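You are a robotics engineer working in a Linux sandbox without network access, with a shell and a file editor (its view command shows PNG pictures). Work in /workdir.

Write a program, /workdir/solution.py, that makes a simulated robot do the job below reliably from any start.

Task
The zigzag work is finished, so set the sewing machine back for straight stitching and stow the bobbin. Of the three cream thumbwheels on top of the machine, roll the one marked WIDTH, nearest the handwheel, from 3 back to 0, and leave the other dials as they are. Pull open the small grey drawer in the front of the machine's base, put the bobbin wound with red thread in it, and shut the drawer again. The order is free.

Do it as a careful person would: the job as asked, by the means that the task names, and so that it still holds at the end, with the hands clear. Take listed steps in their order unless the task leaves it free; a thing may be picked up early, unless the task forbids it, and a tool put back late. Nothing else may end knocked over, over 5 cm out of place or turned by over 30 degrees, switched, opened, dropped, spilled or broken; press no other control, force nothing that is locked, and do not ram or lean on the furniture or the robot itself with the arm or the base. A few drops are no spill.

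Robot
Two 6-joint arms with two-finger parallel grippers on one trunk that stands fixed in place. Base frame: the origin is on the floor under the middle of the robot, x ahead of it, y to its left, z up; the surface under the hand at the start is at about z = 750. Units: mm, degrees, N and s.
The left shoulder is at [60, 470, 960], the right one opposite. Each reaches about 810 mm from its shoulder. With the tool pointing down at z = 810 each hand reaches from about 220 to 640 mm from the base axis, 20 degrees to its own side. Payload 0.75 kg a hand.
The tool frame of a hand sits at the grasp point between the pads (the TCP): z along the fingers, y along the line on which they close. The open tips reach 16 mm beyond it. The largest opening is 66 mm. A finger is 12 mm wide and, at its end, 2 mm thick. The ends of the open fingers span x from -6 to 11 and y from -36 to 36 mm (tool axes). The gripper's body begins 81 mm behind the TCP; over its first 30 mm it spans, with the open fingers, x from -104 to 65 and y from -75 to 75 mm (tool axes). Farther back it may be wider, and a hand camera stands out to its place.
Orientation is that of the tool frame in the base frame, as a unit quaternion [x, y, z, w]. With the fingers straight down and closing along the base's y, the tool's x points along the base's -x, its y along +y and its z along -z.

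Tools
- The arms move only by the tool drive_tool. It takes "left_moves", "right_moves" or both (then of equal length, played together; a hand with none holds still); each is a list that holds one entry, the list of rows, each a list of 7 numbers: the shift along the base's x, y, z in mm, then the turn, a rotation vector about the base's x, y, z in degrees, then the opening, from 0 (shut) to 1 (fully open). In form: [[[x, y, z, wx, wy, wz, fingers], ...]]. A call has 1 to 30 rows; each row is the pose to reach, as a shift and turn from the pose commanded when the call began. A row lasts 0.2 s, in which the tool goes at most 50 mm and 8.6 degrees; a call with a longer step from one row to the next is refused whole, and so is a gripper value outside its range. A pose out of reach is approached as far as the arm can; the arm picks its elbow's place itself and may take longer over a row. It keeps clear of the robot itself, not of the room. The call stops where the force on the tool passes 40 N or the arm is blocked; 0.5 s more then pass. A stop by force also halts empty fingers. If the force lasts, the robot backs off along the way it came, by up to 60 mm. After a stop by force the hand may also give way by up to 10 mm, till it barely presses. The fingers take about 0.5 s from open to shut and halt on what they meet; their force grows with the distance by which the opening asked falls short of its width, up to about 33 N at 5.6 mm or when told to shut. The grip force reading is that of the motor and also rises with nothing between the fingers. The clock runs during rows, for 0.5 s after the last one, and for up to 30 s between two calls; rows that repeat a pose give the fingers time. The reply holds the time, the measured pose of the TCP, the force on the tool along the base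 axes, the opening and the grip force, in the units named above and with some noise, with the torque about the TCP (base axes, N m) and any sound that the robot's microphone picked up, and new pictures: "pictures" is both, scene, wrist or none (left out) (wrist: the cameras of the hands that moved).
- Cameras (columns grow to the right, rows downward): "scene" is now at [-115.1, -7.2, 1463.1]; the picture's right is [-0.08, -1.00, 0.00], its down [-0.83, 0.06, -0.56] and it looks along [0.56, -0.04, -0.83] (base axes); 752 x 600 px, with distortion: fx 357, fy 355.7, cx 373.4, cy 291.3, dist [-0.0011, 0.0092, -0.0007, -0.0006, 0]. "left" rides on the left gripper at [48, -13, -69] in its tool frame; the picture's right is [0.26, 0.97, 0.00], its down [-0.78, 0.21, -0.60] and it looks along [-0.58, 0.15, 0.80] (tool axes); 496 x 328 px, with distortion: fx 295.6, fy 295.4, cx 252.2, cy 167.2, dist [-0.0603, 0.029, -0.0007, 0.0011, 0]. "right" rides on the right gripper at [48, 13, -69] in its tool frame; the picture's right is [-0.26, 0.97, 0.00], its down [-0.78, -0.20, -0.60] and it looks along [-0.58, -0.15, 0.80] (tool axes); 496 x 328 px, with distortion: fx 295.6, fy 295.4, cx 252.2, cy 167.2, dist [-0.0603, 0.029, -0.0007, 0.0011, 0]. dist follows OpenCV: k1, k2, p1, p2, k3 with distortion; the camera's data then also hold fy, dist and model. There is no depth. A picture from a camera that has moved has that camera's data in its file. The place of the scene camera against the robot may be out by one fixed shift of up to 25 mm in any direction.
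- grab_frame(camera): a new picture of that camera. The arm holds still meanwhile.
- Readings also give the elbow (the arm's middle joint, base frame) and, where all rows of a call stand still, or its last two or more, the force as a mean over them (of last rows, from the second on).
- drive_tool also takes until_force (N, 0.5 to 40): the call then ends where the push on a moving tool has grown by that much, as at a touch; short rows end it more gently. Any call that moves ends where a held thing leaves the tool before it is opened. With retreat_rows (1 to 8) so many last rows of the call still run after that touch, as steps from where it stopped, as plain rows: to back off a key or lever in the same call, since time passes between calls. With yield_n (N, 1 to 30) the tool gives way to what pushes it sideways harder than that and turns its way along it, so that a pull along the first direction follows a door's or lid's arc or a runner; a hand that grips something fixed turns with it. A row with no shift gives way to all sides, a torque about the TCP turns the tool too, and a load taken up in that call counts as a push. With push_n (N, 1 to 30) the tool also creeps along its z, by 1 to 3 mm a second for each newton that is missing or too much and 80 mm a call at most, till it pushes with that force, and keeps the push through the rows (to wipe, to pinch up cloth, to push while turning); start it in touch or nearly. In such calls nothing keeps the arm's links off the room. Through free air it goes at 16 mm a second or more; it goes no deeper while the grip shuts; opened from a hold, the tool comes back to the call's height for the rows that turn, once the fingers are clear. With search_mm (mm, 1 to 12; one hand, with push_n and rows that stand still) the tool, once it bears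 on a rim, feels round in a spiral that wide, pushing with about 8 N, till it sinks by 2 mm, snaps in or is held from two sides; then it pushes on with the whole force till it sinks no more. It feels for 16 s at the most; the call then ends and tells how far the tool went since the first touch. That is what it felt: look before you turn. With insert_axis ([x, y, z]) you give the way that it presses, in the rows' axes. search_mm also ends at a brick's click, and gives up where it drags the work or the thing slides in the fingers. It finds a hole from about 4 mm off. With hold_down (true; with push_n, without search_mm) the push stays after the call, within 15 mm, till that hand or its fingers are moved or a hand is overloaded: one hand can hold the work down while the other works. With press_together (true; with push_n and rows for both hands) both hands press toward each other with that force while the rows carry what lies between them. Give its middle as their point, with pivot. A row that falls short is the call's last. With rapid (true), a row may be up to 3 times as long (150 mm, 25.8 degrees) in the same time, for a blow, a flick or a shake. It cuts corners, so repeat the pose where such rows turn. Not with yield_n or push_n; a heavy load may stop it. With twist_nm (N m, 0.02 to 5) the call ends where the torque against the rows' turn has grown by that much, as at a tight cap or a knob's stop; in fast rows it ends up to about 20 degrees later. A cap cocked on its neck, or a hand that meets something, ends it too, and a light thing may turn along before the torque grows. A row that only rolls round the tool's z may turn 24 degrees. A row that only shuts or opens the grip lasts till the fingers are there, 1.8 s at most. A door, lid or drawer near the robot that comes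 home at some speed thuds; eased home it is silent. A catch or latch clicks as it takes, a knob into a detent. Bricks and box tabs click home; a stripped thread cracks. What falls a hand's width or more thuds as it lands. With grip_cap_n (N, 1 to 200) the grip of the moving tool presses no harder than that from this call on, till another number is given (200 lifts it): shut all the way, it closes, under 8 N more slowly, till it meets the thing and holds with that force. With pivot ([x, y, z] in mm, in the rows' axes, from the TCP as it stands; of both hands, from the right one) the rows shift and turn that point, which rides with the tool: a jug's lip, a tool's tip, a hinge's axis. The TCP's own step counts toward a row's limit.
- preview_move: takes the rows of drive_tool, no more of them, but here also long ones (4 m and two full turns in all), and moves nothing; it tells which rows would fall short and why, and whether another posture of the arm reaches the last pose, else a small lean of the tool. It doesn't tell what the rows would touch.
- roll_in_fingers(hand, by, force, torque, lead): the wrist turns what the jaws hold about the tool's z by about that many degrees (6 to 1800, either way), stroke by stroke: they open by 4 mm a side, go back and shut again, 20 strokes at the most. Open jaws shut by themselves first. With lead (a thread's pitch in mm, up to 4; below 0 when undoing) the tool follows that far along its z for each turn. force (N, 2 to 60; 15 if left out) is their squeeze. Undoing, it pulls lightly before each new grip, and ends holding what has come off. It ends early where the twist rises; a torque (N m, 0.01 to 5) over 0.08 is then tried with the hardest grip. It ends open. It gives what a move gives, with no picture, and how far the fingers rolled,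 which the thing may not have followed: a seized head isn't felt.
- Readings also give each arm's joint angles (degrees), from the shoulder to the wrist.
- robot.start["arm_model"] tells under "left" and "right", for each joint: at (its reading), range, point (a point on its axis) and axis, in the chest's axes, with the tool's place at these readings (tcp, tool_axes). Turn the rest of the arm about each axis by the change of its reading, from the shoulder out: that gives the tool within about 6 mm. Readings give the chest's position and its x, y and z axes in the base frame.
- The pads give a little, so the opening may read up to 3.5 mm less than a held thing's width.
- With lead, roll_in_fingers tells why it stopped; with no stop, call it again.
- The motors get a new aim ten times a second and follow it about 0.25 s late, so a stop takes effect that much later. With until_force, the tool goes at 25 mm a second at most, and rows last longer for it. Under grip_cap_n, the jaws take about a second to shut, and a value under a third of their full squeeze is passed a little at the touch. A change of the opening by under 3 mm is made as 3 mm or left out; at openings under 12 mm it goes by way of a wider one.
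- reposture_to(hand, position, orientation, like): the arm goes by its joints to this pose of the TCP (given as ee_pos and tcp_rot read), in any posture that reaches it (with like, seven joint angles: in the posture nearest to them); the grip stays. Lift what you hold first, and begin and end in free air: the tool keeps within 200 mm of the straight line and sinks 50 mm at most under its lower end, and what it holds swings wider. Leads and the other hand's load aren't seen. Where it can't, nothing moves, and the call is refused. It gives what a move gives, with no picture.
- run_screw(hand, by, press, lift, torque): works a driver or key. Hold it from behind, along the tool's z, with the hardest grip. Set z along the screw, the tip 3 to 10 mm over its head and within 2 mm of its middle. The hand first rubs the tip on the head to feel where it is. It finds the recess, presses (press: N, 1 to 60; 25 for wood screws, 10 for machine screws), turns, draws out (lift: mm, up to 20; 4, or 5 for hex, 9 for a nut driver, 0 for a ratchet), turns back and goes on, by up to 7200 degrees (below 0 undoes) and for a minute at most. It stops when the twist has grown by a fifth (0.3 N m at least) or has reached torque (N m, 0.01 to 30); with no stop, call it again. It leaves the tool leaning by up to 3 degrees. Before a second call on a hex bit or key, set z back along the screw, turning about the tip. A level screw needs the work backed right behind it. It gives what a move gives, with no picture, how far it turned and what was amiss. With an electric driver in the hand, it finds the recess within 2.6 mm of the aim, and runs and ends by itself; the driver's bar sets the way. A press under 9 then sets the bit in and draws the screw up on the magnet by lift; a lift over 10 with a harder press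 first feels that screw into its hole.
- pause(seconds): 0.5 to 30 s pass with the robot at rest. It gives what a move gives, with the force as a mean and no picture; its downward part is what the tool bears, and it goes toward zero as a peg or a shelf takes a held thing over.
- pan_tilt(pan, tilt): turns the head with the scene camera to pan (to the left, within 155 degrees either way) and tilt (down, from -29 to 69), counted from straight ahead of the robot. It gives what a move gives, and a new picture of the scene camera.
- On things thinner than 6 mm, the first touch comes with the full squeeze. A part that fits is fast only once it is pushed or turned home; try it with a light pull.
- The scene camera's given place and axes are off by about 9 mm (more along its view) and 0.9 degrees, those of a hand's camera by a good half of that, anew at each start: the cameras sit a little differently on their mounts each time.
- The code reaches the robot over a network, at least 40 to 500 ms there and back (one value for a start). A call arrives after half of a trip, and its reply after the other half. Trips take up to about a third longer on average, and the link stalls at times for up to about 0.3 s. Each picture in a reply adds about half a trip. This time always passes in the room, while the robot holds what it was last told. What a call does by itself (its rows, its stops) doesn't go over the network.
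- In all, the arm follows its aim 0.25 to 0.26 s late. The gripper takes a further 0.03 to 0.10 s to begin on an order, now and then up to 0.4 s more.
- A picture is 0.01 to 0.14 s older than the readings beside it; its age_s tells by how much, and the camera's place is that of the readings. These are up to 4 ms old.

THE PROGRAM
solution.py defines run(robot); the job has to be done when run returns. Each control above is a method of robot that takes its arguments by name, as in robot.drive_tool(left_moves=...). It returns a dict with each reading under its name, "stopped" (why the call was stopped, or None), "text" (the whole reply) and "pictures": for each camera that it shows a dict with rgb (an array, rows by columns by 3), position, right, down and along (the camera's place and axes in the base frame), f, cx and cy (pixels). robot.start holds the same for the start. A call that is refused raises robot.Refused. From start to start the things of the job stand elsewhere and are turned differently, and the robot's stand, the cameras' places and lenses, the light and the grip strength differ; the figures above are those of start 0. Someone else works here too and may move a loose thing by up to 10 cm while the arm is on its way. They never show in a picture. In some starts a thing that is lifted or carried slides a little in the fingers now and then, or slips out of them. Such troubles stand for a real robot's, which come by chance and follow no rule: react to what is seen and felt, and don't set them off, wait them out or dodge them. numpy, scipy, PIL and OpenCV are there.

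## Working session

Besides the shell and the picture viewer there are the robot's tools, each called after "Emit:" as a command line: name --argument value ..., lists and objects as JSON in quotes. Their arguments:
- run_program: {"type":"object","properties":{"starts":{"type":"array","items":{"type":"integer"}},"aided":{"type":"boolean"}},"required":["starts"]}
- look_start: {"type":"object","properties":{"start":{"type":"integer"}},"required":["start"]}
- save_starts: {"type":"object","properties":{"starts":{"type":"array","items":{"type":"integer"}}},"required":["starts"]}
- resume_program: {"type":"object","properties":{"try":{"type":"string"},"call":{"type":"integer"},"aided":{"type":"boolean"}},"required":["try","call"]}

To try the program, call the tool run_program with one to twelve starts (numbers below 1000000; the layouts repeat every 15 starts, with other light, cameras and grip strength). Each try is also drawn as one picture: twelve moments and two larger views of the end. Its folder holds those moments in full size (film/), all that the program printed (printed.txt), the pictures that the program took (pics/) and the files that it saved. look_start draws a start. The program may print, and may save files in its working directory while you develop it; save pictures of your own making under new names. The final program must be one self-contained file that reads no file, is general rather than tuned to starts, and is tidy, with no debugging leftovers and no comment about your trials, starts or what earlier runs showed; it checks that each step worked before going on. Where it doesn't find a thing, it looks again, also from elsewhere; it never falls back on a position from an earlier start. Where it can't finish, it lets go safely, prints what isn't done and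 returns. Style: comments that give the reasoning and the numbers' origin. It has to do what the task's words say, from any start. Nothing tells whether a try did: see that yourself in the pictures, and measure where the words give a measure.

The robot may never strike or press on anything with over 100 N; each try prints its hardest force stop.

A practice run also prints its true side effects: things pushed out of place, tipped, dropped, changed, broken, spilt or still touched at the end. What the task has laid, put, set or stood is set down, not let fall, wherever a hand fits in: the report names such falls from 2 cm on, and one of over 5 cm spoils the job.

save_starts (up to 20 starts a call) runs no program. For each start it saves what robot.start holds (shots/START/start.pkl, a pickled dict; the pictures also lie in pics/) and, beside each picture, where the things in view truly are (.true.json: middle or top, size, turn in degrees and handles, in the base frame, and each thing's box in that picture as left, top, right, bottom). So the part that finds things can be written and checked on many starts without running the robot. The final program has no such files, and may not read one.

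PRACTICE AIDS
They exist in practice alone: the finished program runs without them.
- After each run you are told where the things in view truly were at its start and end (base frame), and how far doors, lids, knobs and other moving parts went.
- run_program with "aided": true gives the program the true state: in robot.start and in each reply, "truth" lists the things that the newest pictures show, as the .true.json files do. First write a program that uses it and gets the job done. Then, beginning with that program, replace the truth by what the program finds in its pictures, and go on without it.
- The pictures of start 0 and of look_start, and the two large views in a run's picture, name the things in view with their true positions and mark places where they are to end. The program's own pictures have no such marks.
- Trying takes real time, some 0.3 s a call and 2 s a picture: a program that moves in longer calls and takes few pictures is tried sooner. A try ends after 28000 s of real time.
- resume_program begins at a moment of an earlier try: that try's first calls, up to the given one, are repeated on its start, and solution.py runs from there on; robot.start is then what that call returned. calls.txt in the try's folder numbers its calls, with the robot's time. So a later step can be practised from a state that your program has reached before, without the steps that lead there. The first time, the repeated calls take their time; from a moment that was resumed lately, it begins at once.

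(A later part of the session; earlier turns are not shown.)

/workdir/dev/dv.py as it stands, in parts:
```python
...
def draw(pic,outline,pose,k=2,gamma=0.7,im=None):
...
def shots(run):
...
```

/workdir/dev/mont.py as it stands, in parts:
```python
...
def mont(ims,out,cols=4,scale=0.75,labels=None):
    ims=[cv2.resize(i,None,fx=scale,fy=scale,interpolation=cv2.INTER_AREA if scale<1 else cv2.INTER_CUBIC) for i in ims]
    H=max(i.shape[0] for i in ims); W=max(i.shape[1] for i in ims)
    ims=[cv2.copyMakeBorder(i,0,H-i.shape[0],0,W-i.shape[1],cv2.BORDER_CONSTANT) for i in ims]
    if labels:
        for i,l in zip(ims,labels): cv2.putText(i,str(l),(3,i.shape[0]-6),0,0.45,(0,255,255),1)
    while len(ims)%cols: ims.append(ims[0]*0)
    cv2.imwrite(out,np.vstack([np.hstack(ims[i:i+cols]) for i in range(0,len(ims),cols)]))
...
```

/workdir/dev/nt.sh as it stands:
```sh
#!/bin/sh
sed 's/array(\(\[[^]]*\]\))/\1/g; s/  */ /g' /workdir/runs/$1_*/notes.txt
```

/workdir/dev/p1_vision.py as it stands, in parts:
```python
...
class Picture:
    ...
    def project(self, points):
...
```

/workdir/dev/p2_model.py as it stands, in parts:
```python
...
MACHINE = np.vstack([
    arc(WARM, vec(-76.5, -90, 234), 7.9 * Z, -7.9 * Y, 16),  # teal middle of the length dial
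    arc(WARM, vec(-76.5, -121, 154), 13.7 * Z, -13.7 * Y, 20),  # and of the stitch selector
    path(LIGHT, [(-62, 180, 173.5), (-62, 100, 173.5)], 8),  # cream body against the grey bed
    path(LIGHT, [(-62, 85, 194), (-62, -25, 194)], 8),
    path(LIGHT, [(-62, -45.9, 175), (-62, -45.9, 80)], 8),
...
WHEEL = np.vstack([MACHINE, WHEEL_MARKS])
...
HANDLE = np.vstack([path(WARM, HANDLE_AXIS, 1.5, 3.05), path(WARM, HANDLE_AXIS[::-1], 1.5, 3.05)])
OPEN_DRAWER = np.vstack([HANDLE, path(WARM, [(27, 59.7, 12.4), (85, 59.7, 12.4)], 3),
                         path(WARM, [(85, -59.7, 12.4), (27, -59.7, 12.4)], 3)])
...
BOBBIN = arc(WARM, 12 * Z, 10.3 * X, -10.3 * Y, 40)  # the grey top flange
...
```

```bash
cd /workdir/dev && ./nt.sh 010 | sed -n '/== open_drawer/,$p' | cut -c1-190 | grep -v "== start_work" | head -150; cat > sh.py <<'EOF'
from dv import *
exec(open('p2_model.py').read())
run=sys.argv[1]; lo,hi=int(sys.argv[2]),int(sys.argv[3]); ims=[];lab=[]
OL={len(o):o for o in (MACHINE,WHEEL,HANDLE,OPEN_DRAWER,BOBBIN)}
for s in shots(run):
    if not lo<=s['i']<=hi: continue
    if s['kind']=='find' and s['arg'] in OL: im=draw(s['pic'],OL[s['arg']],s['out'],1)
    else:
        im=(255*(s['pic'].rgb[...,::-1]/255)**.7).astype(np.uint8).copy()
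        if s['kind']=='bobbin' and s['out'] is not None: cv2.circle(im,tuple(s['pic'].project(s['pose'](s['out']+6*Z)).astype(int).tolist()),28,(255,0,255),1)
    if s['cam']=='scene': im=im[100:428,100:596].copy()
    ims.append(im); lab.append('%d %s %s'%(s['i'],s['kind'],s['out'] if s['kind']!='find' else ''))
mont(ims,'../v/a.png',int(sys.argv[4]) if len(sys.argv)>4 else 3,float(sys.argv[5]) if len(sys.argv)>5 else 1,lab)
EOF
python3 sh.py 010 62 200
```

```text
 72 == open_drawer None t 117.5
 73 gap (66.0,) 65.9 0.0
 74 shift l [25.4 -1.5 71.8] tip [274.8 21.7 873.6] F [0.2, 2.8, -9.7]
 74 reach l [274.9 24.3 875.2] err [-0.1 -2.6 -1.6] F [0.2, 2.8, -9.7] gap 65.9
 75 find 126 25 agree 0.94 n 116
 75 locate l ([263.6, 25.5, 787.4], [-1.3, 1.3, -2.8], 'tip', [10.9, -4.5, 86.7], 'skew', [-2. , 0.8, 3.4]) dial=-0.0 awer=85.3 bob=[399.0, 322.0, 756.0] t0
 75 == see_drawer [263.6 25.5 787.4] t 122.0
 75 reach l [274.6 21.1 874.1] err [0. 0. 0.] F [0.5, 2.9, -8.0] gap 65.9
 75 reach l [274.6 21.1 878.4] err [ 0. 0. -4.3] F [0.5, 2.9, -8.0] gap 65.9
 75 == back_off None t 122.0
 75 == pick_axes [0.7 0.7 0. ] [ 0. 0. -1.]
 76 shift l [ 5.1 348.1 7.4] tip [273.9 366.6 897.8] F [10.6, -7.1, -2.6]
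 77 shift l [ -1.6 5.6 -19.4] tip [271.4 371.6 883.8] F [1.0, -2.3, 7.2]
 78 shift l [ 1.6 0.5 -5.3] tip [268.8 374.5 873.8] F [-10.4, 3.3, -2.9]
 78 reach l [272.3 372.2 878.4] err [-3.5 2.3 -4.6] F [-10.4, 3.3, -2.9] gap 65.9
 79 shift l [176.1 0. -55.4] tip [445.4 374.6 816.2] F [-13.9, 2.8, 0.0]
 79 reach l [444.9 374.5 818.4] err [ 0.5 0. -2.3] F [-13.9, 2.8, 0.0] gap 65.9
 80 find_bobbin [-51.9 317.2 0. ] ([-51.9, 323.4, 0. ], (45, 45), True) dial=-0.0 awer=85.3 bob=[399.0, 322.0, 756.0] t0
 81 gap (44,) 43.6 0.0
 82 shift l [-49.5 -56.7 -17.8] tip [394.9 318.7 792. ] F [13.4, -5.3, -5.9]
 83 shift l [ 1.2 -0.6 6.4] tip [393.6 319.1 795. ] F [0.4, 1.2, -9.1]
 83 reach l [396.1 318.1 798.4] err [-2.5 1. -3.4] F [0.4, 1.2, -9.1] gap 43.6
 84 find 40 14 agree 0.90 n 40
 84 locate l ([398.3, 320.8, 747.7], [ 2.2, 2.7, -0.7], 'tip', [-4.4, -1.8, 47.6], 'skew', [-2. , 0.8, 3.4]) dial=-0.0 awer=85.3 bob=[399.0, 322.0, 756.0] t0
 85 shift l [ 4.3 1.9 -25.6] tip [402. 318.1 781.8] F [-5.3, 0.7, 5.4]
 86 shift l [ -3.7 2.7 -12.1] tip [402. 319.8 772.1] F [2.8, -2.6, 5.2]
 87 shift l [-3.7 1. -2.4] tip [398.8 321.6 769.2] F [4.4, -1.0, 5.0]
 87 reach l [398.3 320.8 769.7] err [ 0.4 0.8 -0.5] F [4.4, -1.0, 5.0] gap 43.6
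 88 find 40 14 agree 0.95 n 40
 88 locate l ([399.4, 321.8, 748.7], [1.1, 1. , 1.1], 'tip', [-1.1, -0.1, 20.2], 'skew', [-2. , 0.8, 3.4]) dial=-0.0 awer=85.3 bob=[399.0, 322.0, 756.0] t0
 89 shift l [ 1.1 0.1 -17.7] tip [398.6 321.5 751.9] F [2.8, -0.9, 5.0]
 89 reach l [399.4 321.8 751.2] err [-0.9 -0.3 0.6] F [2.8, -0.9, 5.0] gap 43.6
 90 find 40 14 agree 0.97 n 40
 90 locate l ([399.9, 322.5, 749.6], [0.5, 0.7, 0.8], 'tip', [-1.6, -0.9, 2.1], 'skew', [-2. , 0.8, 3.4]) dial=-0.0 awer=85.3 bob=[399.0, 322.0, 756.0] t0
 90 reach l [399.9 322.5 752.1] err [-1.5 -0.9 -0.4] F [2.0, -1.0, 6.4] gap 43.6
 91 gap (0, 15) 19.4 12.5
 91 == pick True t 149.6
 92 shift l [ 0. 0. 20.] tip [393.6 324.9 758.7] F [4.4, -0.9, -8.7]
 93 shift l [ 5.1 -2.1 11.8] tip [395.5 324. 768.7] F [-3.4, 1.3, -9.6]
 93 reach l [398.7 322.8 770.6] err [-3.1 1.2 -1.8] F [-3.4, 1.3, -9.6] gap 19.4
 94 shift l [-86.8 -2.4 1.7] tip [315.2 318.7 778. ] F [10.6, -6.7, -6.3]
 95 shift l [-6.5 2.9 -7.5] tip [308.6 320.8 772.5] F [9.6, -5.1, -3.9]
 95 reach l [308.7 321.6 770.4] err [-0.1 -0.8 2. ] F [9.6, -5.1, -3.9] gap 19.4
 96 shift l [ 1.9 -179.5 -0.7] tip [316.5 141.5 774.6] F [-6.2, 12.4, 2.0]
 96 reach l [316.1 138.2 773.4] err [0.3 3.2 1.2] F [-6.2, 12.4, 2.0] gap 19.4
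 97 shift l [-0.3 -3.2 41.8] tip [314.1 142.9 802.3] F [-0.8, 3.4, -9.8]
 98 shift l [ 2. -4.7 14.1] tip [316. 137.5 816.9] F [-1.1, 2.1, -9.8]
 98 reach l [316.1 138.2 816.4] err [-0.1 -0.7 0.5] F [-1.1, 2.1, -9.8] gap 19.4
 99 shift l [ 11.7 -119.1 -2.5] tip [330. 14.3 825.4] F [-8.0, 19.0, 0.2]
100 shift l [ -2.2 4. -11. ] tip [329.4 14.4 818.1] F [2.7, -5.9, 6.8]
101 shift l [-1.7 4. -3.6] tip [327.3 18.9 811.1] F [4.0, -8.0, 3.3]
101 reach l [327.7 18.4 814.4] err [-0.4 0.6 -3.3] F [4.0, -8.0, 3.3] gap 19.4
102 shift l [ 0.4 -0.6 -27.7] tip [327.3 19.3 786.7] F [0.6, -0.2, 4.4]
102 reach l [327.7 18.4 783.4] err [-0.4 0.9 3.2] F [0.6, -0.2, 4.4] gap 19.4
103 shift l [ 0.4 -0.9 -15.7] tip [327.8 18.3 774.7] F [-2.0, 6.6, 8.6]
104 shift l [-0.1 0. -3.7] tip [328.8 17.9 773.1] F [-0.9, 1.1, 7.9]
105 shift l [-1. 0.5 -2.2] tip [329. 17.6 772.9] F [2.3, -5.9, 14.9]
105 reach l [327.7 18.4 770.9] err [ 1.3 -0.8 2. ] F [2.3, -5.9, 14.9] gap 19.4
106 gap (33.4,) 33.1 0.0
107 shift l [-0.7 3.4 55.3] tip [323.1 27. 798.7] F [2.5, -4.8, -7.9]
108 shift l [ 4.6 -8.7 29.7] tip [327.1 19.1 826.2] F [-1.0, 2.5, -8.4]
108 reach l [327.7 18.4 828.4] err [-0.6 0.8 -2.2] F [-1.0, 2.5, -8.4] gap 33.1
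108 == carry None t 179.7
109 gap (66.0,) 65.9 0.0
110 shift l [-44. 7.2 24.9] tip [289.1 22.3 858.3] F [8.5, -19.0, -4.3]
110 reach l [283.6 25.8 852.4] err [ 5.5 -3.4 5.8] F [8.5, -19.0, -4.3] gap 65.9
111 shift l [ 0.4 59.6 -14.3] tip [279.6 86.5 845. ] F [8.6, -17.4, -1.9]
111 reach l [282.8 85.8 842.4] err [-3.2 0.7 2.6] F [8.6, -17.4, -1.9] gap 65.9
112 find_bobbin [58. 0.4 0. ] ((68, 0), (40, 52), False) dial=-0.0 awer=85.3 bob=[326.0, 18.0, 776.0] t0
112 == bobbin_in_drawer True t 187.3
112 == stow_bobbin None t 187.3
113 gap (66.0,) 65.9 0.1
114 shift l [-13.7 -57.9 24.2] tip [275.9 23.1 880.5] F [1.4, -9.2, 3.7]
114 reach l [274.9 24.3 872.4] err [ 1. -1.2 8.1] F [1.4, -9.2, 3.7] gap 65.9
115 find 126 25 agree 0.97 n 116
115 locate l ([262.9, 26.3, 786.7], [-1.9, 2.1, -0.7], 'tip', [12.7, -3.1, 93.5], 'skew', [-1.6, 1.3, 3.7]) dial=-0.0 awer=85.3 bob=[326.0, 18.0, 776.0] t0
115 == see_drawer [262.9 26.3 786.7] t 193.2
116 shift l [-25. 2.7 -78.3] tip [250.8 23.7 808.1] F [2.0, -3.2, 5.5]
117 shift l [-1.9 2.4 -7.4] tip [248.4 26.7 800.1] F [2.0, -4.4, 6.3]
117 reach l [248.9 26.1 800.7] err [-0.5 0.6 -0.7] F [2.0, -4.4, 6.3] gap 65.9
118 find 88 8 agree 1.00 n 88
118 locate l ([264.4, 25.1, 789.8], [ 1.4, -1.2, 3.1], 'tip', [-16.1, 2.1, 10. ], 'skew', [-1.7, 1.3, 3.6]) dial=-0.0 awer=85.3 bob=[326.0, 18.0, 776.0] t0
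119 shift l [ 2.1 -2.1 -23. ] tip [248.7 25.3 777.6] F [0.4, -4.8, 6.5]
119 reach l [250.4 24.9 776.8] err [-1.7 0.4 0.8] F [0.4, -4.8, 6.5] gap 65.9
120 find 88 8 agree 1.00 n 87
120 locate l ([264.9, 24.8, 789.8], [ 0.5, -0.3, -0. ], 'tip', [-16.2, 1. , -12.6], 'skew', [-1.8, 1.3, 3.8]) dial=-0.0 awer=85.3 bob=[326.0, 18.0, 776.0] t0
120 == face_handle [264.9 24.8 789.8] t 200.2
121 shift l [24.2 -0.7 -1.7] tip [271.5 27.6 771.6] F [-5.7, 15.9, 3.5]
122 shift l [ 1.4 -2.7 3.9] tip [273.1 24.2 775.3] F [-5.2, 17.0, 2.4]
122 reach l [272.9 24.9 775.5] err [ 0.2 -0.7 -0.2] F [-5.2, 17.0, 2.4] gap 65.9
123 gap (0,) 46.8 32.7
123 == grip_handle None t 205.1
124 shift l [50. 0.7 0. ] tip [320.3 25.1 774.6] F [-10.3, 17.7, 3.1]
125 shift l [30.2 0.4 0. ] tip [349.4 25.1 774.3] F [-11.0, 19.3, 2.4]
126 shift l [3. 0. 0.] tip [353.2 25.1 774.4] F [-11.9, 19.5, 3.1]
127 shift l [3. 0. 0.] tip [355.4 25.2 774.4] F [-10.8, 14.6, 3.6]
128 !! ['heard: thud'] None
128 shift l [3. 0. 0.] tip [358.1 25. 774.4] F [-13.8, 23.3, 5.4]
129 shift l [3. 0. 0.] tip [358.2 25. 774.4] F [-16.5, 23.3, 5.7]
130 shift l [3. 0. 0.] tip [358.1 25. 774.2] F [-20.6, 26.7, 7.8]
130 press [-0.4 -1. -0.8] F [-20.6, 26.7, 7.8]
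131 shift l [-3. -0. -0.] tip [358.2 25. 774.2] F [-10.8, 10.1, 8.5]
132 gap (66.0,) 65.9 0.0
133 shift l [-18. -0.2 30. ] tip [347.1 27. 788.9] F [9.5, -17.5, -7.2]
134 shift l [-5. -3.8 14.2] tip [341. 26.5 799.8] F [2.0, -4.4, -8.1]
134 reach l [342.1 23.3 803.1] err [-1. 3.3 -3.3] F [2.0, -4.4, -8.1] gap 65.9
134 == leave_handle None t 225.5
135 find 88 8 agree 0.98 n 88
135 locate l ([349.4, 25.2, 789.6], [-0.5, -0.1, -0.6], 'tip', [-8.3, 1.2, 10.6], 'skew', [-2. , 1.3, 3.7]) dial=-0.0 awer=-0.0 bob=[412.0, 18.0, 776.0] t0
135 == shut_drawer None t 226.6
136 shift l [-12.1 -1.1 48.5] tip [330.2 24.9 848.3] F [-0.7, 2.5, -8.4]
136 reach l [329. 25.1 848.7] err [ 1.3 -0.2 -0.4] F [-0.7, 2.5, -8.4] gap 65.9
137 shift l [-53.3 -0.7 30.1] tip [278.5 17.8 884.3] F [8.0, -18.7, -2.5]
137 reach l [276.9 24.2 878.4] err [ 1.6 -6.4 5.9] F [8.0, -18.7, -2.5] gap 65.9
137 == back_off None t 230.1
138 shift l [-33.4 166.9 110.5] tip [ 240.8 184.9 1005.8] F [5.7, -13.3, 2.8]
138 reach l [239.7 188.9 993.4] err [ 1.1 -4. 12.4] F [5.7, -13.3, 2.8] gap 65.9
138 == gate None t 233.9
139 shift l [ 66.6 290. 136.7] tip [ 298.2 472.1 1146.1] F [-9.9, 0.1, -12.5]
139 reach l [ 300. 470. 1142.] err [-1.8 2.1 4.1] F [-9.9, 0.1, -12.5] gap 65.9
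139 == clear_hands None t 237.5
```

View /workdir/v/a.png

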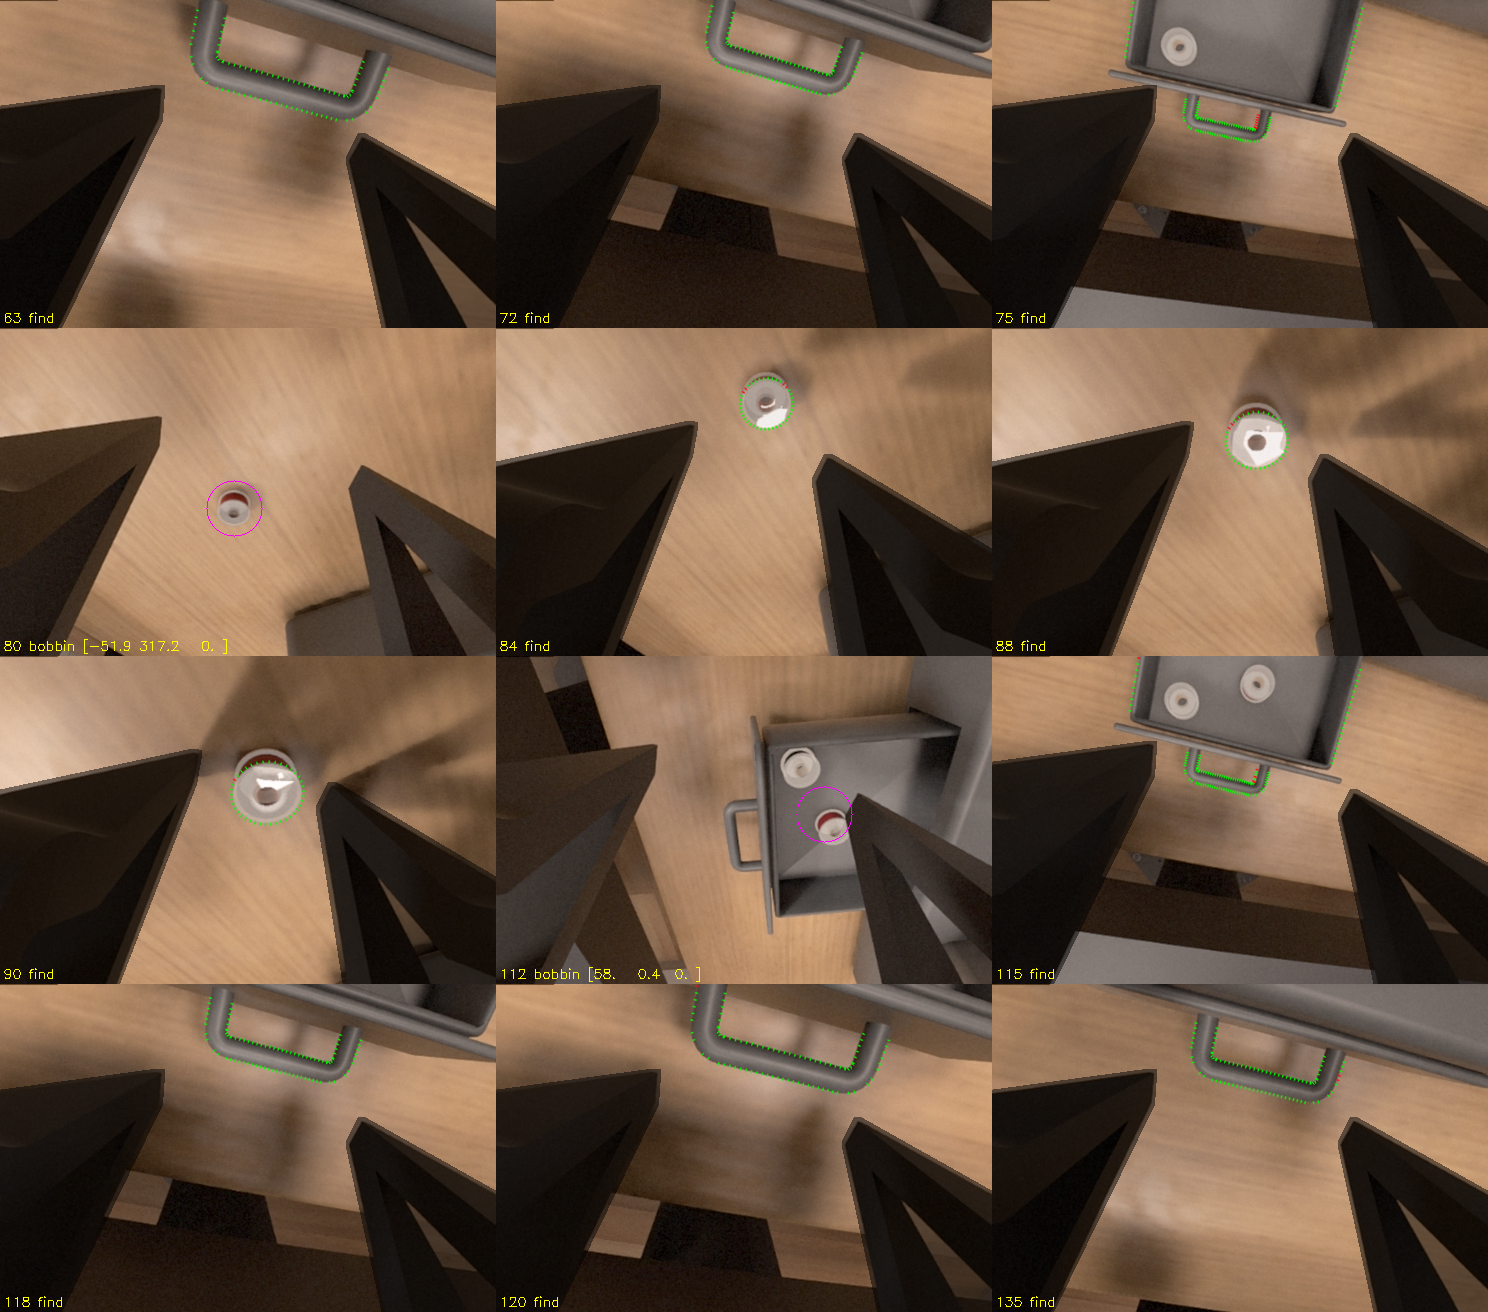

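```bash
cd /workdir/dev && ls && wc -l p*.py logwrap* && cat p1_vision.py p2_model.py
```

```text
align.py
base.py
cd.pkl
cd.py
cf.py
cf2.py
cm.pkl
cm.py
dv.py
e1.py
e2.py
e3.py
e4.py
fr.py
kin.py
logwrap.py
mk.sh
mont.py
nt.sh
o2.py
old
ortho.py
p1_vision.py
p2_model.py
p3_hand.py
p4_job.py
sfm.pkl
sfm.py
sfm2.pkl
sh.py
t1.py
t2.py
t3.py
t4.py
t5.py
t6.py
t7.py
t8.py
w1.py
  208 p1_vision.py
  116 p2_model.py
  139 p3_hand.py
  308 p4_job.py
   52 logwrap.py
  823 total
import itertools
import math

import cv2
import numpy as np
from scipy.spatial.transform import Rotation

# ---------------------------------------------------------------- geometry


def vec(*numbers):
    return np.array(numbers, float)


def turn(rotation_vector):
    return Rotation.from_rotvec(rotation_vector, degrees=True).as_matrix()


def turn_vector(matrix):
    return Rotation.from_matrix(matrix).as_rotvec(degrees=True)


class Frame:
    """A rigid pose: the axes (columns of R) and the origin t of one frame in another."""

    def __init__(self, R=np.eye(3), t=(0, 0, 0)):
        self.R, self.t = np.array(R, float), np.array(t, float)

    def __call__(self, points):
        return np.asarray(points, float) @ self.R.T + self.t

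    def __matmul__(self, other):
        return Frame(self.R @ other.R, self(other.t))

    def inverse(self):
        return Frame(self.R.T, -self.t @ self.R)

    def moved(self, shift, rotation_vector=(0, 0, 0), pivot=(0, 0, 0)):
        """This frame turned about a pivot and shifted, all given in its own axes."""
        R = turn(rotation_vector)
        return self @ Frame(R, shift + (pivot - R @ pivot))


# ---------------------------------------------------------------- outlines in pictures
#
# A thing is described by an outline: short pieces of its edges, one a row, as
# [x, y, z, direction x, y, z, kind, radius].  The kind says what a piece looks like.
# For the two kinds of edge, the warmer or lighter side lies on the left of the piece as
# it runs in the picture.  A radius moves the piece to that side: the flank of a rod.

WARM, LIGHT, INK = range(3)  # colour edge, brightness edge, thin dark line
PROFILES = np.array([[-1, 0, 1], [-1, 0, 1], [0.5, -1, 0.5]])  # right of, on, left of it
CONTRAST = vec(0.05, 0.20, 0.08)  # answers of that size are clear ones


def path(kind, points, step=2.0, radius=0.0):
    rows = []
    for a, b in zip(np.array(points, float), np.array(points[1:], float)):
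        length = np.linalg.norm(b - a)
        count = max(1, round(length / step))
        rows += [[*(a + (b - a) * (k + 0.5) / count), *((b - a) / length), kind, radius]
                 for k in range(count)]
    return np.array(rows)


def arc(kind, centre, u, v, count, start=0, end=360):
    """Part of an ellipse, running from the half axis u toward the half axis v."""
    a = np.radians(start + (end - start) * (np.arange(count) + 0.5) / count)[:, None]
    along = np.cos(a) * v - np.sin(a) * u
    along *= np.sign(end - start) / np.linalg.norm(along, axis=1, keepdims=True)
    return np.c_[centre + np.cos(a) * u + np.sin(a) * v, along, np.full(count, kind), np.zeros(count)]


class Picture:
    """One picture with its lens.  Poses handed to it are those of a thing in the camera's frame."""

    def __init__(self, data):
        self.rgb = data["rgb"].astype(np.float32)
        self.focal = vec(data["f"], data.get("fy", data["f"]))
        self.centre = vec(data["cx"], data["cy"])
        self.dist = np.array(data.get("dist", np.zeros(5)), float)
        axes = np.column_stack([data["right"], data["down"], data["along"]])
        self.camera = Frame(Rotation.from_matrix(axes).as_matrix(), data["position"])
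        self.free = np.ones(self.rgb.shape[:2], np.uint8)  # 0 where the fingers hide the view
        # Ratios and logarithms hardly change with light and shadow; the constants keep the
        # grain of dark parts from counting.
        total = self.rgb.sum(axis=2)
        light = np.log(total + 45)
        self.planes = [(self.rgb[..., 0] - self.rgb[..., 2]) / (total + 45), light, light]

    def project(self, points):
        depth = np.maximum(points[..., 2], 1)
        x, y = np.clip(points[..., 0] / depth, -2, 2), np.clip(points[..., 1] / depth, -2, 2)
        k1, k2, p1, p2, k3 = self.dist
        r = x * x + y * y
        gain = 1 + r * (k1 + r * (k2 + r * k3))
        return self.centre + self.focal * np.stack([x * gain + 2 * p1 * x * y + p2 * (r + 2 * x * x),
                                                    y * gain + 2 * p2 * x * y + p1 * (r + 2 * y * y)], -1)

    def ray(self, pixel):
        """The direction of a pixel in the camera's frame, with a depth of 1."""
        flat = ((np.asarray(pixel, float) - self.centre) / self.focal).reshape(1, 1, 2)
        return np.append(cv2.undistortPoints(flat, np.eye(3), self.dist).ravel(), 1)

    def shows(self, pixels):
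        u, v = np.moveaxis(np.rint(pixels).astype(int), -1, 0)
        height, width = self.free.shape
        inside = (u > 2) & (u < width - 3) & (v > 2) & (v < height - 3)
        return inside & (self.free[v.clip(0, height - 1), u.clip(0, width - 1)] > 0)

    def sample(self, plane, points):
        """A plane's values at a grid of points in the camera's frame; nan where they are hidden."""
        pixels = self.project(points)
        values = cv2.remap(plane, pixels.astype(np.float32), None, cv2.INTER_LINEAR)
        return np.where(self.shows(pixels), values, np.nan)

    def trace(self, outline, pose):
        """Where the pieces fall in the picture, and the unit vectors to their left."""
        points = pose(outline[:, :3])
        along = outline[:, 3:6] @ pose.R.T
        side = np.cross(along, points)
        points = points + outline[:, 7:] * side / np.linalg.norm(side, axis=1, keepdims=True)
        pixels = self.project(points)
        du, dv = (self.project(points + 0.1 * along) - pixels).T
        return points, pixels, np.c_[dv, -du] / (np.hypot(du, dv)[:, None] + 1e-9)

    def answer(self, outline, pixels, normals, blur):
        """How much the picture looks like each piece at pixels[trial, piece]; 1 is clear."""
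        kinds = outline[:, 6].astype(int)
        result = np.zeros(pixels.shape[:2], np.float32)
        for kind in set(kinds):
            plane, these = cv2.GaussianBlur(self.planes[kind], (0, 0), blur), kinds == kind
            reach = 1.5 * blur + (1 if kind == INK else 0)
            for side, weight in zip((-1, 0, 1), PROFILES[kind] / CONTRAST[kind]):
                if weight:
                    at = (pixels[:, these] + side * reach * normals[these]).astype(np.float32)
                    result[:, these] += weight * cv2.remap(plane, at, None, cv2.INTER_LINEAR,
                                                           borderMode=cv2.BORDER_REPLICATE)
        return result * self.shows(pixels)

    def match(self, outline, pose, reach):
        """Look up to reach pixels to both sides of each piece for its edge."""
        points, pixels, normals = self.trace(outline, pose)
        steps = np.arange(-reach, reach + 0.1, 0.25)
        answers = self.answer(outline, pixels + steps[:, None, None] * normals, normals, 0.9)
        peaks = (answers[1:-1] >= answers[:-2]) & (answers[1:-1] > answers[2:]) & (answers[1:-1] > 0.35)
        merit = peaks * np.sqrt(answers[1:-1].clip(0)) * np.exp(-(steps[1:-1, None] / reach) ** 2)
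        return points, pixels, normals, steps[1:-1][merit.argmax(axis=0)], merit.max(axis=0) > 0

    def refine(self, outline, pose, sure_mm, sure_deg, reaches=(8, 5, 3, 2.5, 2.5)):
        """Pull a pose onto the edges by robust least squares; the given one counts as sure to
        sure_mm and sure_deg.  Returns the pose and which pieces are in view and which agree."""
        pivot = outline[:, :3].mean(axis=0)
        prior = np.diag(np.r_[np.ones(3) / sure_mm, np.ones(3) / sure_deg] ** 2)
        total = np.zeros(6)
        for reach in reaches:
            now = pose.moved(total[:3], total[3:], pivot)
            points, pixels, normals, misses, found = self.match(outline, now, reach)
            by_shift = np.stack([((self.project(points + 0.01 * axis) - pixels) * normals).sum(1) / 0.01
                                 for axis in pose.R.T], axis=1)
            by_turn = np.radians(np.cross((points - now(pivot)) @ pose.R, by_shift))
            slopes, step = np.c_[by_shift, by_turn], np.zeros(6)
            for _ in range(5):  # neighbouring pieces err alike, so each counts as sure to 1.5 px only
                weights = found / (1 + ((misses - slopes @ step) / (0.3 * reach)) ** 2) / 1.5 ** 2
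                step = np.linalg.solve(slopes.T * weights @ slopes + prior,
                                       slopes.T * weights @ misses - prior @ total)
            total += step
        pose = pose.moved(total[:3], total[3:], pivot)
        _, pixels, _, misses, found = self.match(outline, pose, 2.5)
        return pose, self.shows(pixels), found & (np.abs(misses) < 1.3)

    def find(self, outline, pose, span_mm, span_deg=0, axis=None, sure_deg=3.0, blur=2.5):
        """Search for a thing within span_mm (one number, or one for each of its axes) and span_deg
        about axis (the line of sight if None).  Returns its pose, the share of the pieces in view
        that agree with the picture, and how many are in view."""
        near = outline[(np.abs(self.trace(outline, pose)[1] - self.centre) < 1.4 * self.centre).all(axis=1)]
        if len(near) < 10:
            return pose, 0.0, 0
        pivot = near[:, :3].mean(axis=0)
        sight = pose(pivot)
        if axis is None:
            axis = pose.R.T @ sight / np.linalg.norm(sight)
        # Trials lie so close that one of them is within the blur of the truth.
        pitch = 2 * blur * max(sight[2], 50) / self.focal[0]
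        pitch_deg = math.degrees(pitch / np.linalg.norm(near[:, :3] - pivot, axis=1).mean())
        span = np.broadcast_to(span_mm, 3)
        shifts = np.array(list(itertools.product(*(spread(s, pitch) for s in span))))
        few = near[::1 + len(near) // 120]
        trials = []
        for angle in spread(span_deg, pitch_deg):
            turned = pose.moved(np.zeros(3), angle * axis, pivot)
            points, _, normals = self.trace(few, turned)
            scores = np.concatenate([
                np.tanh(self.answer(few, self.project(points + (part @ pose.R.T)[:, None]), normals, blur)).sum(1)
                for part in np.array_split(shifts, 1 + len(shifts) // 4000)])
            for _ in range(4):
                k = scores.argmax()
                trials.append((scores[k], Frame(turned.R, turned.t + pose.R @ shifts[k])))
                scores[np.abs(shifts - shifts[k]).max(axis=1) < 2.5 * pitch] = -np.inf
        trials.sort(key=lambda trial: -trial[0])
        fits = [self.refine(near, start, np.maximum(span, 10), sure_deg) for _, start in trials[:6]]
        pose, seen, agree = max(fits, key=lambda fit: fit[2].sum() - 0.3 * fit[1].sum())
        return pose, (agree & seen).sum() / max(1, seen.sum()), seen.sum()


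def spread(span, pitch):
    """Even steps from -span to span, no wider than pitch, with 0 among them."""
    return np.linspace(-span, span, 2 * math.ceil(span / pitch) + 1)


# ---------------------------------------------------------------- what the things look like
#
# The machine's frame has its origin on the table under the middle of the base, x toward the
# machine's back, y toward the needle end and z up.  All sizes are in mm and were measured on
# the machine by triangulation from close pictures.

X, Y, Z = np.eye(3)
TABLE_Z = 750.0


def lid(x, y):
    """A point on the machine's top, which slopes down to the front from x = -34 on."""
    return x, y, min(296.3, 296.3 + 0.4 * (x + 34.2))


MACHINE = np.vstack([
    arc(WARM, vec(-76.5, -90, 234), 7.9 * Z, -7.9 * Y, 16),  # teal middle of the length dial
    arc(WARM, vec(-76.5, -121, 154), 13.7 * Z, -13.7 * Y, 20),  # and of the stitch selector
    path(LIGHT, [(-62, 180, 173.5), (-62, 100, 173.5)], 8),  # cream body against the grey bed
    path(LIGHT, [(-62, 85, 194), (-62, -25, 194)], 8),
    path(LIGHT, [(-62, -45.9, 175), (-62, -45.9, 80)], 8),
    path(LIGHT, [(-62, -52, 71.8), (-62, -185, 71.8)], 8),
    path(WARM, [(-80, -180, 4.8), (-80, -45, 4.8)], 9),  # grey base against the wood
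    path(WARM, [(-80, 95, 4.8), (-80, 180, 4.8)], 9),
    path(WARM, [(-70, 196.6, 68.8), (0, 196.6, 68.8)], 9),
    path(WARM, [(-62, 185.5, 180), (-62, 185.5, 286), lid(-34, 185.5), lid(63, 185.5)], 9),  # ends
    path(WARM, [lid(63, -191.2), lid(-34, -191.2)], 9),
    path(WARM, [(-62, -191.2, 286), (-62, -191.2, 80)], 9),
    path(LIGHT, [lid(63.6, -185), lid(63.6, -85)], 8),  # back edge of the top
    path(INK, [(-62, 151.3, 238), (-62, 151.3, 283)], 8)])  # slot of the take-up lever

WHEEL_MARKS = np.vstack([  # what is printed and cut round the WIDTH wheel
    path(INK, [lid(-46.7, -92), lid(-46.1, -92)], 0.2),  # index dot
    path(INK, [lid(-46.4, -91.7), lid(-46.4, -92.3)], 0.2),
    path(LIGHT, [lid(-41.3, -73.7), lid(-38.8, -73.7), lid(-38.8, -77.7)], 1),  # corners of the slot
    path(LIGHT, [lid(-38.8, -107.8), lid(-38.8, -111.8), lid(-41.3, -111.8)], 1),
    path(INK, [lid(-41.8 + side, -113 - 2.65 * k)  # zigzag sign
               for k, side in enumerate((0, 0.2, -0.5, 0.6, -0.9, 1.1, -1.5, 1.6, -1.9))], 1.5),
    arc(INK, vec(*lid(-20.1, -98.9)), 4.9 * X, -4.9 * Y, 14),  # bobbin sign
    arc(INK, vec(*lid(-25, -98.9)), 4.9 * X, -4.9 * Y, 8, 90, 270),
    path(INK, [lid(2, -65.7), lid(-17.6, -65.7), lid(-17.6, -79), lid(30, -79)], 3)])  # carrying handle

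WHEEL = np.vstack([MACHINE, WHEEL_MARKS])
WHEEL_AXLE = vec(-44.4, -92.8, 270)  # middle of the wheel's front face, which bears the digits

# The drawer's frame has the machine's axes and lies in the middle of the handle, a U of 6 mm rod.
HANDLE_SHUT = vec(-102, 25, 39)
HANDLE_AXIS = [(14, -22.3, 0), (4.6, -22.3, 0), (1.4, -20.9, 0), (0, -17.7, 0),
               (0, 17.7, 0), (1.4, 20.9, 0), (4.6, 22.3, 0), (14, 22.3, 0)]
HANDLE = np.vstack([path(WARM, HANDLE_AXIS, 1.5, 3.05), path(WARM, HANDLE_AXIS[::-1], 1.5, 3.05)])
OPEN_DRAWER = np.vstack([HANDLE, path(WARM, [(27, 59.7, 12.4), (85, 59.7, 12.4)], 3),
                         path(WARM, [(85, -59.7, 12.4), (27, -59.7, 12.4)], 3)])
DRAWER_FLOOR = -19.0

# The bobbin's frame lies in the middle of its underside.
BOBBIN = arc(WARM, 12 * Z, 10.3 * X, -10.3 * Y, 40)  # the grey top flange

TIP = vec(4.3, 0, 16)  # middle of the fingers' end edges, in the tool's frame
FULL_GAP = 66.0


def finger_corners(gap, side):
    """The last 30 mm of a finger as its own camera sees it, in the tool's frame."""
    corners = np.array([(15.3, 14.1, -14), (9.1, 1.5, 16), (9.3, 0, 16), (-0.6, 0, 15.8), (-11.2, 2.7, -14)])
    return (corners + gap / 2 * Y) * vec(1, side, 1)


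OPEN_FINGERS = np.vstack([path(LIGHT, finger_corners(FULL_GAP, -1)),
                          path(LIGHT, finger_corners(FULL_GAP, 1)[::-1])])


def find_bobbin(picture, ground, middle, span, upright=True):
    """The red bobbin within span of a point on the plane z = 0 of the frame ground, or None.
    Standing, it shows a grey flange over a sliver of red; otherwise any small red patch counts."""
    r, g, b = np.moveaxis(np.log(cv2.GaussianBlur(picture.rgb, (0, 0), 0.6) + 12), -1, 0)
    red, warm = r - 1.5 * g + 0.5 * b, r - b  # this red is the same for wood and for grey
    xs, ys = np.meshgrid(middle[0] + spread(span[0], 2.5), middle[1] + spread(span[1], 2.5))
    places = np.stack([xs, ys, 0 * xs], axis=-1)
    facing = (ground.inverse().t - places) * vec(1, 1, 0)
    facing /= np.linalg.norm(facing, axis=-1, keepdims=True) + 1e-9

    def ring(plane, radius, height, angles):
        points = [places + radius * facing @ turn(angle * Z).T + height * Z for angle in angles]
        return np.sort([picture.sample(plane, ground(p)) for p in points], axis=0)  # hidden ones last

    around = range(0, 360, 36)
    if upright:  # both contrasts are 0.25 to 0.6 on the bobbin; nothing else here has both over 0.1
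        thread = ring(red, 9, 4.5, (-35, 0, 35)).mean(axis=0) - ring(red, 21, 6, around)[6]
        flange = ring(warm, 21, 6, around)[4] - ring(warm, 6.5, 12, range(0, 360, 60))[4]
        score = np.minimum(thread, flange)
    else:
        score = ring(red, 2, 10, (0, 120, 240)).mean(axis=0) - np.nanmax(
            np.nan_to_num(ring(red, 21, 10, around), nan=-1), axis=0).clip(np.median(red))
    score = np.nan_to_num(score)
    if score.max() < (0.1 if upright else 0.16):
        return None
    best = places.reshape(-1, 3)[score.argmax()]
    patch = (score > 0.6 * score.max()) & (np.linalg.norm(places - best, axis=-1) < 20)
    return places[patch].mean(axis=0)


def wheel_angle(picture, machine):
    """How far the wheel's last digit on the handwheel's side stands from the index, in degrees.
    The digits are 14.7 degrees apart and the 0 is the last, so the wheel is at 0 if this is."""
    angles = np.arange(-22, 22.1, 0.25)
    a, radius = np.meshgrid(np.radians(angles - 1), np.arange(23.6, 26.3, 0.2))
    points = WHEEL_AXLE + np.stack([0 * a, -radius * np.sin(a), radius * np.cos(a)], axis=-1)
    band = picture.sample(picture.planes[LIGHT], machine(points)).mean(axis=0)
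    if np.isnan(band).any():
        return None
    band = cv2.GaussianBlur(band[None], (0, 0), 5)
    ink = (cv2.morphologyEx(band, cv2.MORPH_CLOSE, np.ones((1, 45))) - band)[0]
    peaks = (ink[1:-1] >= ink[:-2]) & (ink[1:-1] > ink[2:]) & (ink[1:-1] > max(0.02, 0.35 * ink.max()))
    return angles[1:-1][peaks].max() if peaks.any() else None
```

```bash
cd /workdir/dev && cat p3_hand.py
```

```text
# ---------------------------------------------------------------- the hands


class Trouble(Exception):
    """A step can't be done; the text says why."""


def attitude(yaw=0.0, tilt=0.0, roll=0.0):
    """Tool axes: fingers down, swung by tilt toward the heading yaw.  With no roll the camera is
    on the side away from that heading and looks along it."""
    return turn(yaw * Z) @ turn(-tilt * Y) @ np.diag([-1.0, 1.0, -1.0]) @ turn(roll * Z)


class Hand:
    """One arm.  Positions are those of its readings, which are some mm off, so each hand keeps
    its own idea of where a thing is, found with its own camera against its own fingers."""

    def __init__(self, robot, side):
        self.robot, self.side = robot, side
        self.sign = 1 if side == "left" else -1
        self.skew = np.eye(3)  # true attitude = skew @ read attitude
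        self.grip = 1.0
        self.take(robot.start)
        picture = Picture(robot.start["pictures"][side])
        self.mount = self.stated_mount = self.pose.inverse() @ picture.camera
        self.mount_fit = 0.7
        self.calibrate(picture)

    def take(self, reply):
        self.reply = reply
        self.read_axes = Rotation.from_quat(reply[self.side + "_tcp_rot"]).as_matrix()
        self.gap = reply[self.side + "_opening"]

    @property
    def pose(self):
        return Frame(self.skew @ self.read_axes, self.reply[self.side + "_ee_pos"])

    @property
    def tip(self):
        return self.pose(TIP)

    # ---- moving

    def drive(self, rows, **options):
        moves = {self.side + "_moves": [[[float(number) for number in row] for row in rows]]}
        self.take(self.robot.drive_tool(**moves, **options))
        return self.reply["stopped"]

    def shift(self, by, turn_by=(0, 0, 0), step=25.0):
        """Move the command in a straight line by rows of at most step mm and 7 degrees."""
        by, turn_by = vec(*by), vec(*turn_by)
        count = max(1, math.ceil(np.linalg.norm(by) / step), math.ceil(np.linalg.norm(turn_by) / 7))
        calls = math.ceil(count / 29)
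        shares = np.linspace(0, 1 / calls, math.ceil(count / calls) + 1)[1:]
        rows = [[*(by * share), *(turn_by * share), self.grip] for share in shares]
        for _ in range(calls):
            stopped = self.drive(rows + rows[-1:])  # the repeated row lets the arm settle
            if stopped:
                raise Trouble(f"the {self.side} hand {stopped}")

    def set_gap(self, gap, squeeze=200):
        self.grip = min(1.0, gap / FULL_GAP)
        self.drive([[0, 0, 0, 0, 0, 0, self.grip]] * 3, grip_cap_n=squeeze)

    def reach(self, tip, axes, within=6.0, step=25.0, tries=4):
        """Bring the fingertips to a point.  Friction leaves the soft arm up to 20 mm short of its
        command, so what is still missing is added until the readings agree."""
        for _ in range(tries):
            turn_by = turn_vector(self.skew.T @ axes @ self.read_axes.T)
            if np.linalg.norm(turn_by) > 3:
                self.shift(tip - axes @ TIP - self.pose.t, turn_by, step)
            elif np.linalg.norm(tip - self.tip) > within:
                self.shift(tip - self.tip, step=step)
            else:
                return
        if np.linalg.norm(tip - self.tip) > within + 8:
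            raise Trouble(f"the {self.side} hand does not get to its place")

    def press(self, way, point, give, step=1.5):
        """Go on along a unit vector until the fingertips bear on something at about that point
        and the command lies give mm beyond them; the soft arm makes about 1.2 N of each mm.
        Standing still short of the point is only the joints' friction."""
        lost = 0.0
        for _ in range(20):
            before = self.tip
            self.shift(3 * way, step=step)
            beyond = (self.tip - point) @ way
            lost = lost + 3 - (self.tip - before) @ way if beyond > -3 else 0.0
            if lost > give:
                return
            if beyond > 8:
                break
        raise Trouble(f"the {self.side} hand does not meet what it is to press on")

    # ---- seeing

    def calibrate(self, picture):
        """The camera sits up to 16 mm off its stated place: find it from the open fingers."""
        if self.gap > FULL_GAP - 1 and self.mount_fit < 0.97:
            tool, agree, _ = picture.find(OPEN_FINGERS, self.stated_mount.inverse(), 20, sure_deg=0.6)
            if agree > self.mount_fit:
                self.mount, self.mount_fit = tool.inverse(), agree

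    def picture(self):
        """A new picture, taken at rest, with the fingers masked."""
        self.drive([[0, 0, 0, 0, 0, 0, self.grip]], pictures="wrist")
        picture = Picture(self.reply["pictures"][self.side])
        self.calibrate(picture)
        for side in (-1, 1):
            corners = picture.project(self.mount.inverse()(finger_corners(self.gap, side)))
            corners[[0, -1]] += 20 * (corners[[0, -1]] - corners[[1, -2]])
            cv2.fillPoly(picture.free, [np.rint(corners).astype(np.int32)], 0)
        picture.free = cv2.erode(picture.free, np.ones((7, 7)))
        return picture

    def in_camera(self, frame):
        return (self.pose @ self.mount).inverse() @ frame

    def locate(self, picture, outline, frame, span, sure_deg=1.0):
        """Where a thing that is expected at frame is, or None.  It stands upright at a known
        heading, so a different attitude is the hand's error; a different place is the thing's."""
        rough = span > 20
        seen, agree, count = picture.find(outline, self.in_camera(frame), span, 6 if rough else 0,
                                          sure_deg=3.0 if rough else sure_deg, blur=3.5 if rough else 2.5)
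        if agree < 0.65 or count < 25:
            return None
        tool = (self.mount @ seen).inverse()
        self.skew = frame.R @ tool.R @ self.read_axes.T
        return Frame(frame.R, self.pose.t - frame.R @ tool.t)

    def look(self, name, outline, frame, span=8):
        """Locate a thing that has to be there; a second picture is searched more widely."""
        for wide in (span, span + 15):
            found = self.locate(self.picture(), outline, frame, wide)
            if found:
                return found
        raise Trouble(f"the {self.side} hand's camera does not find {name}")
```

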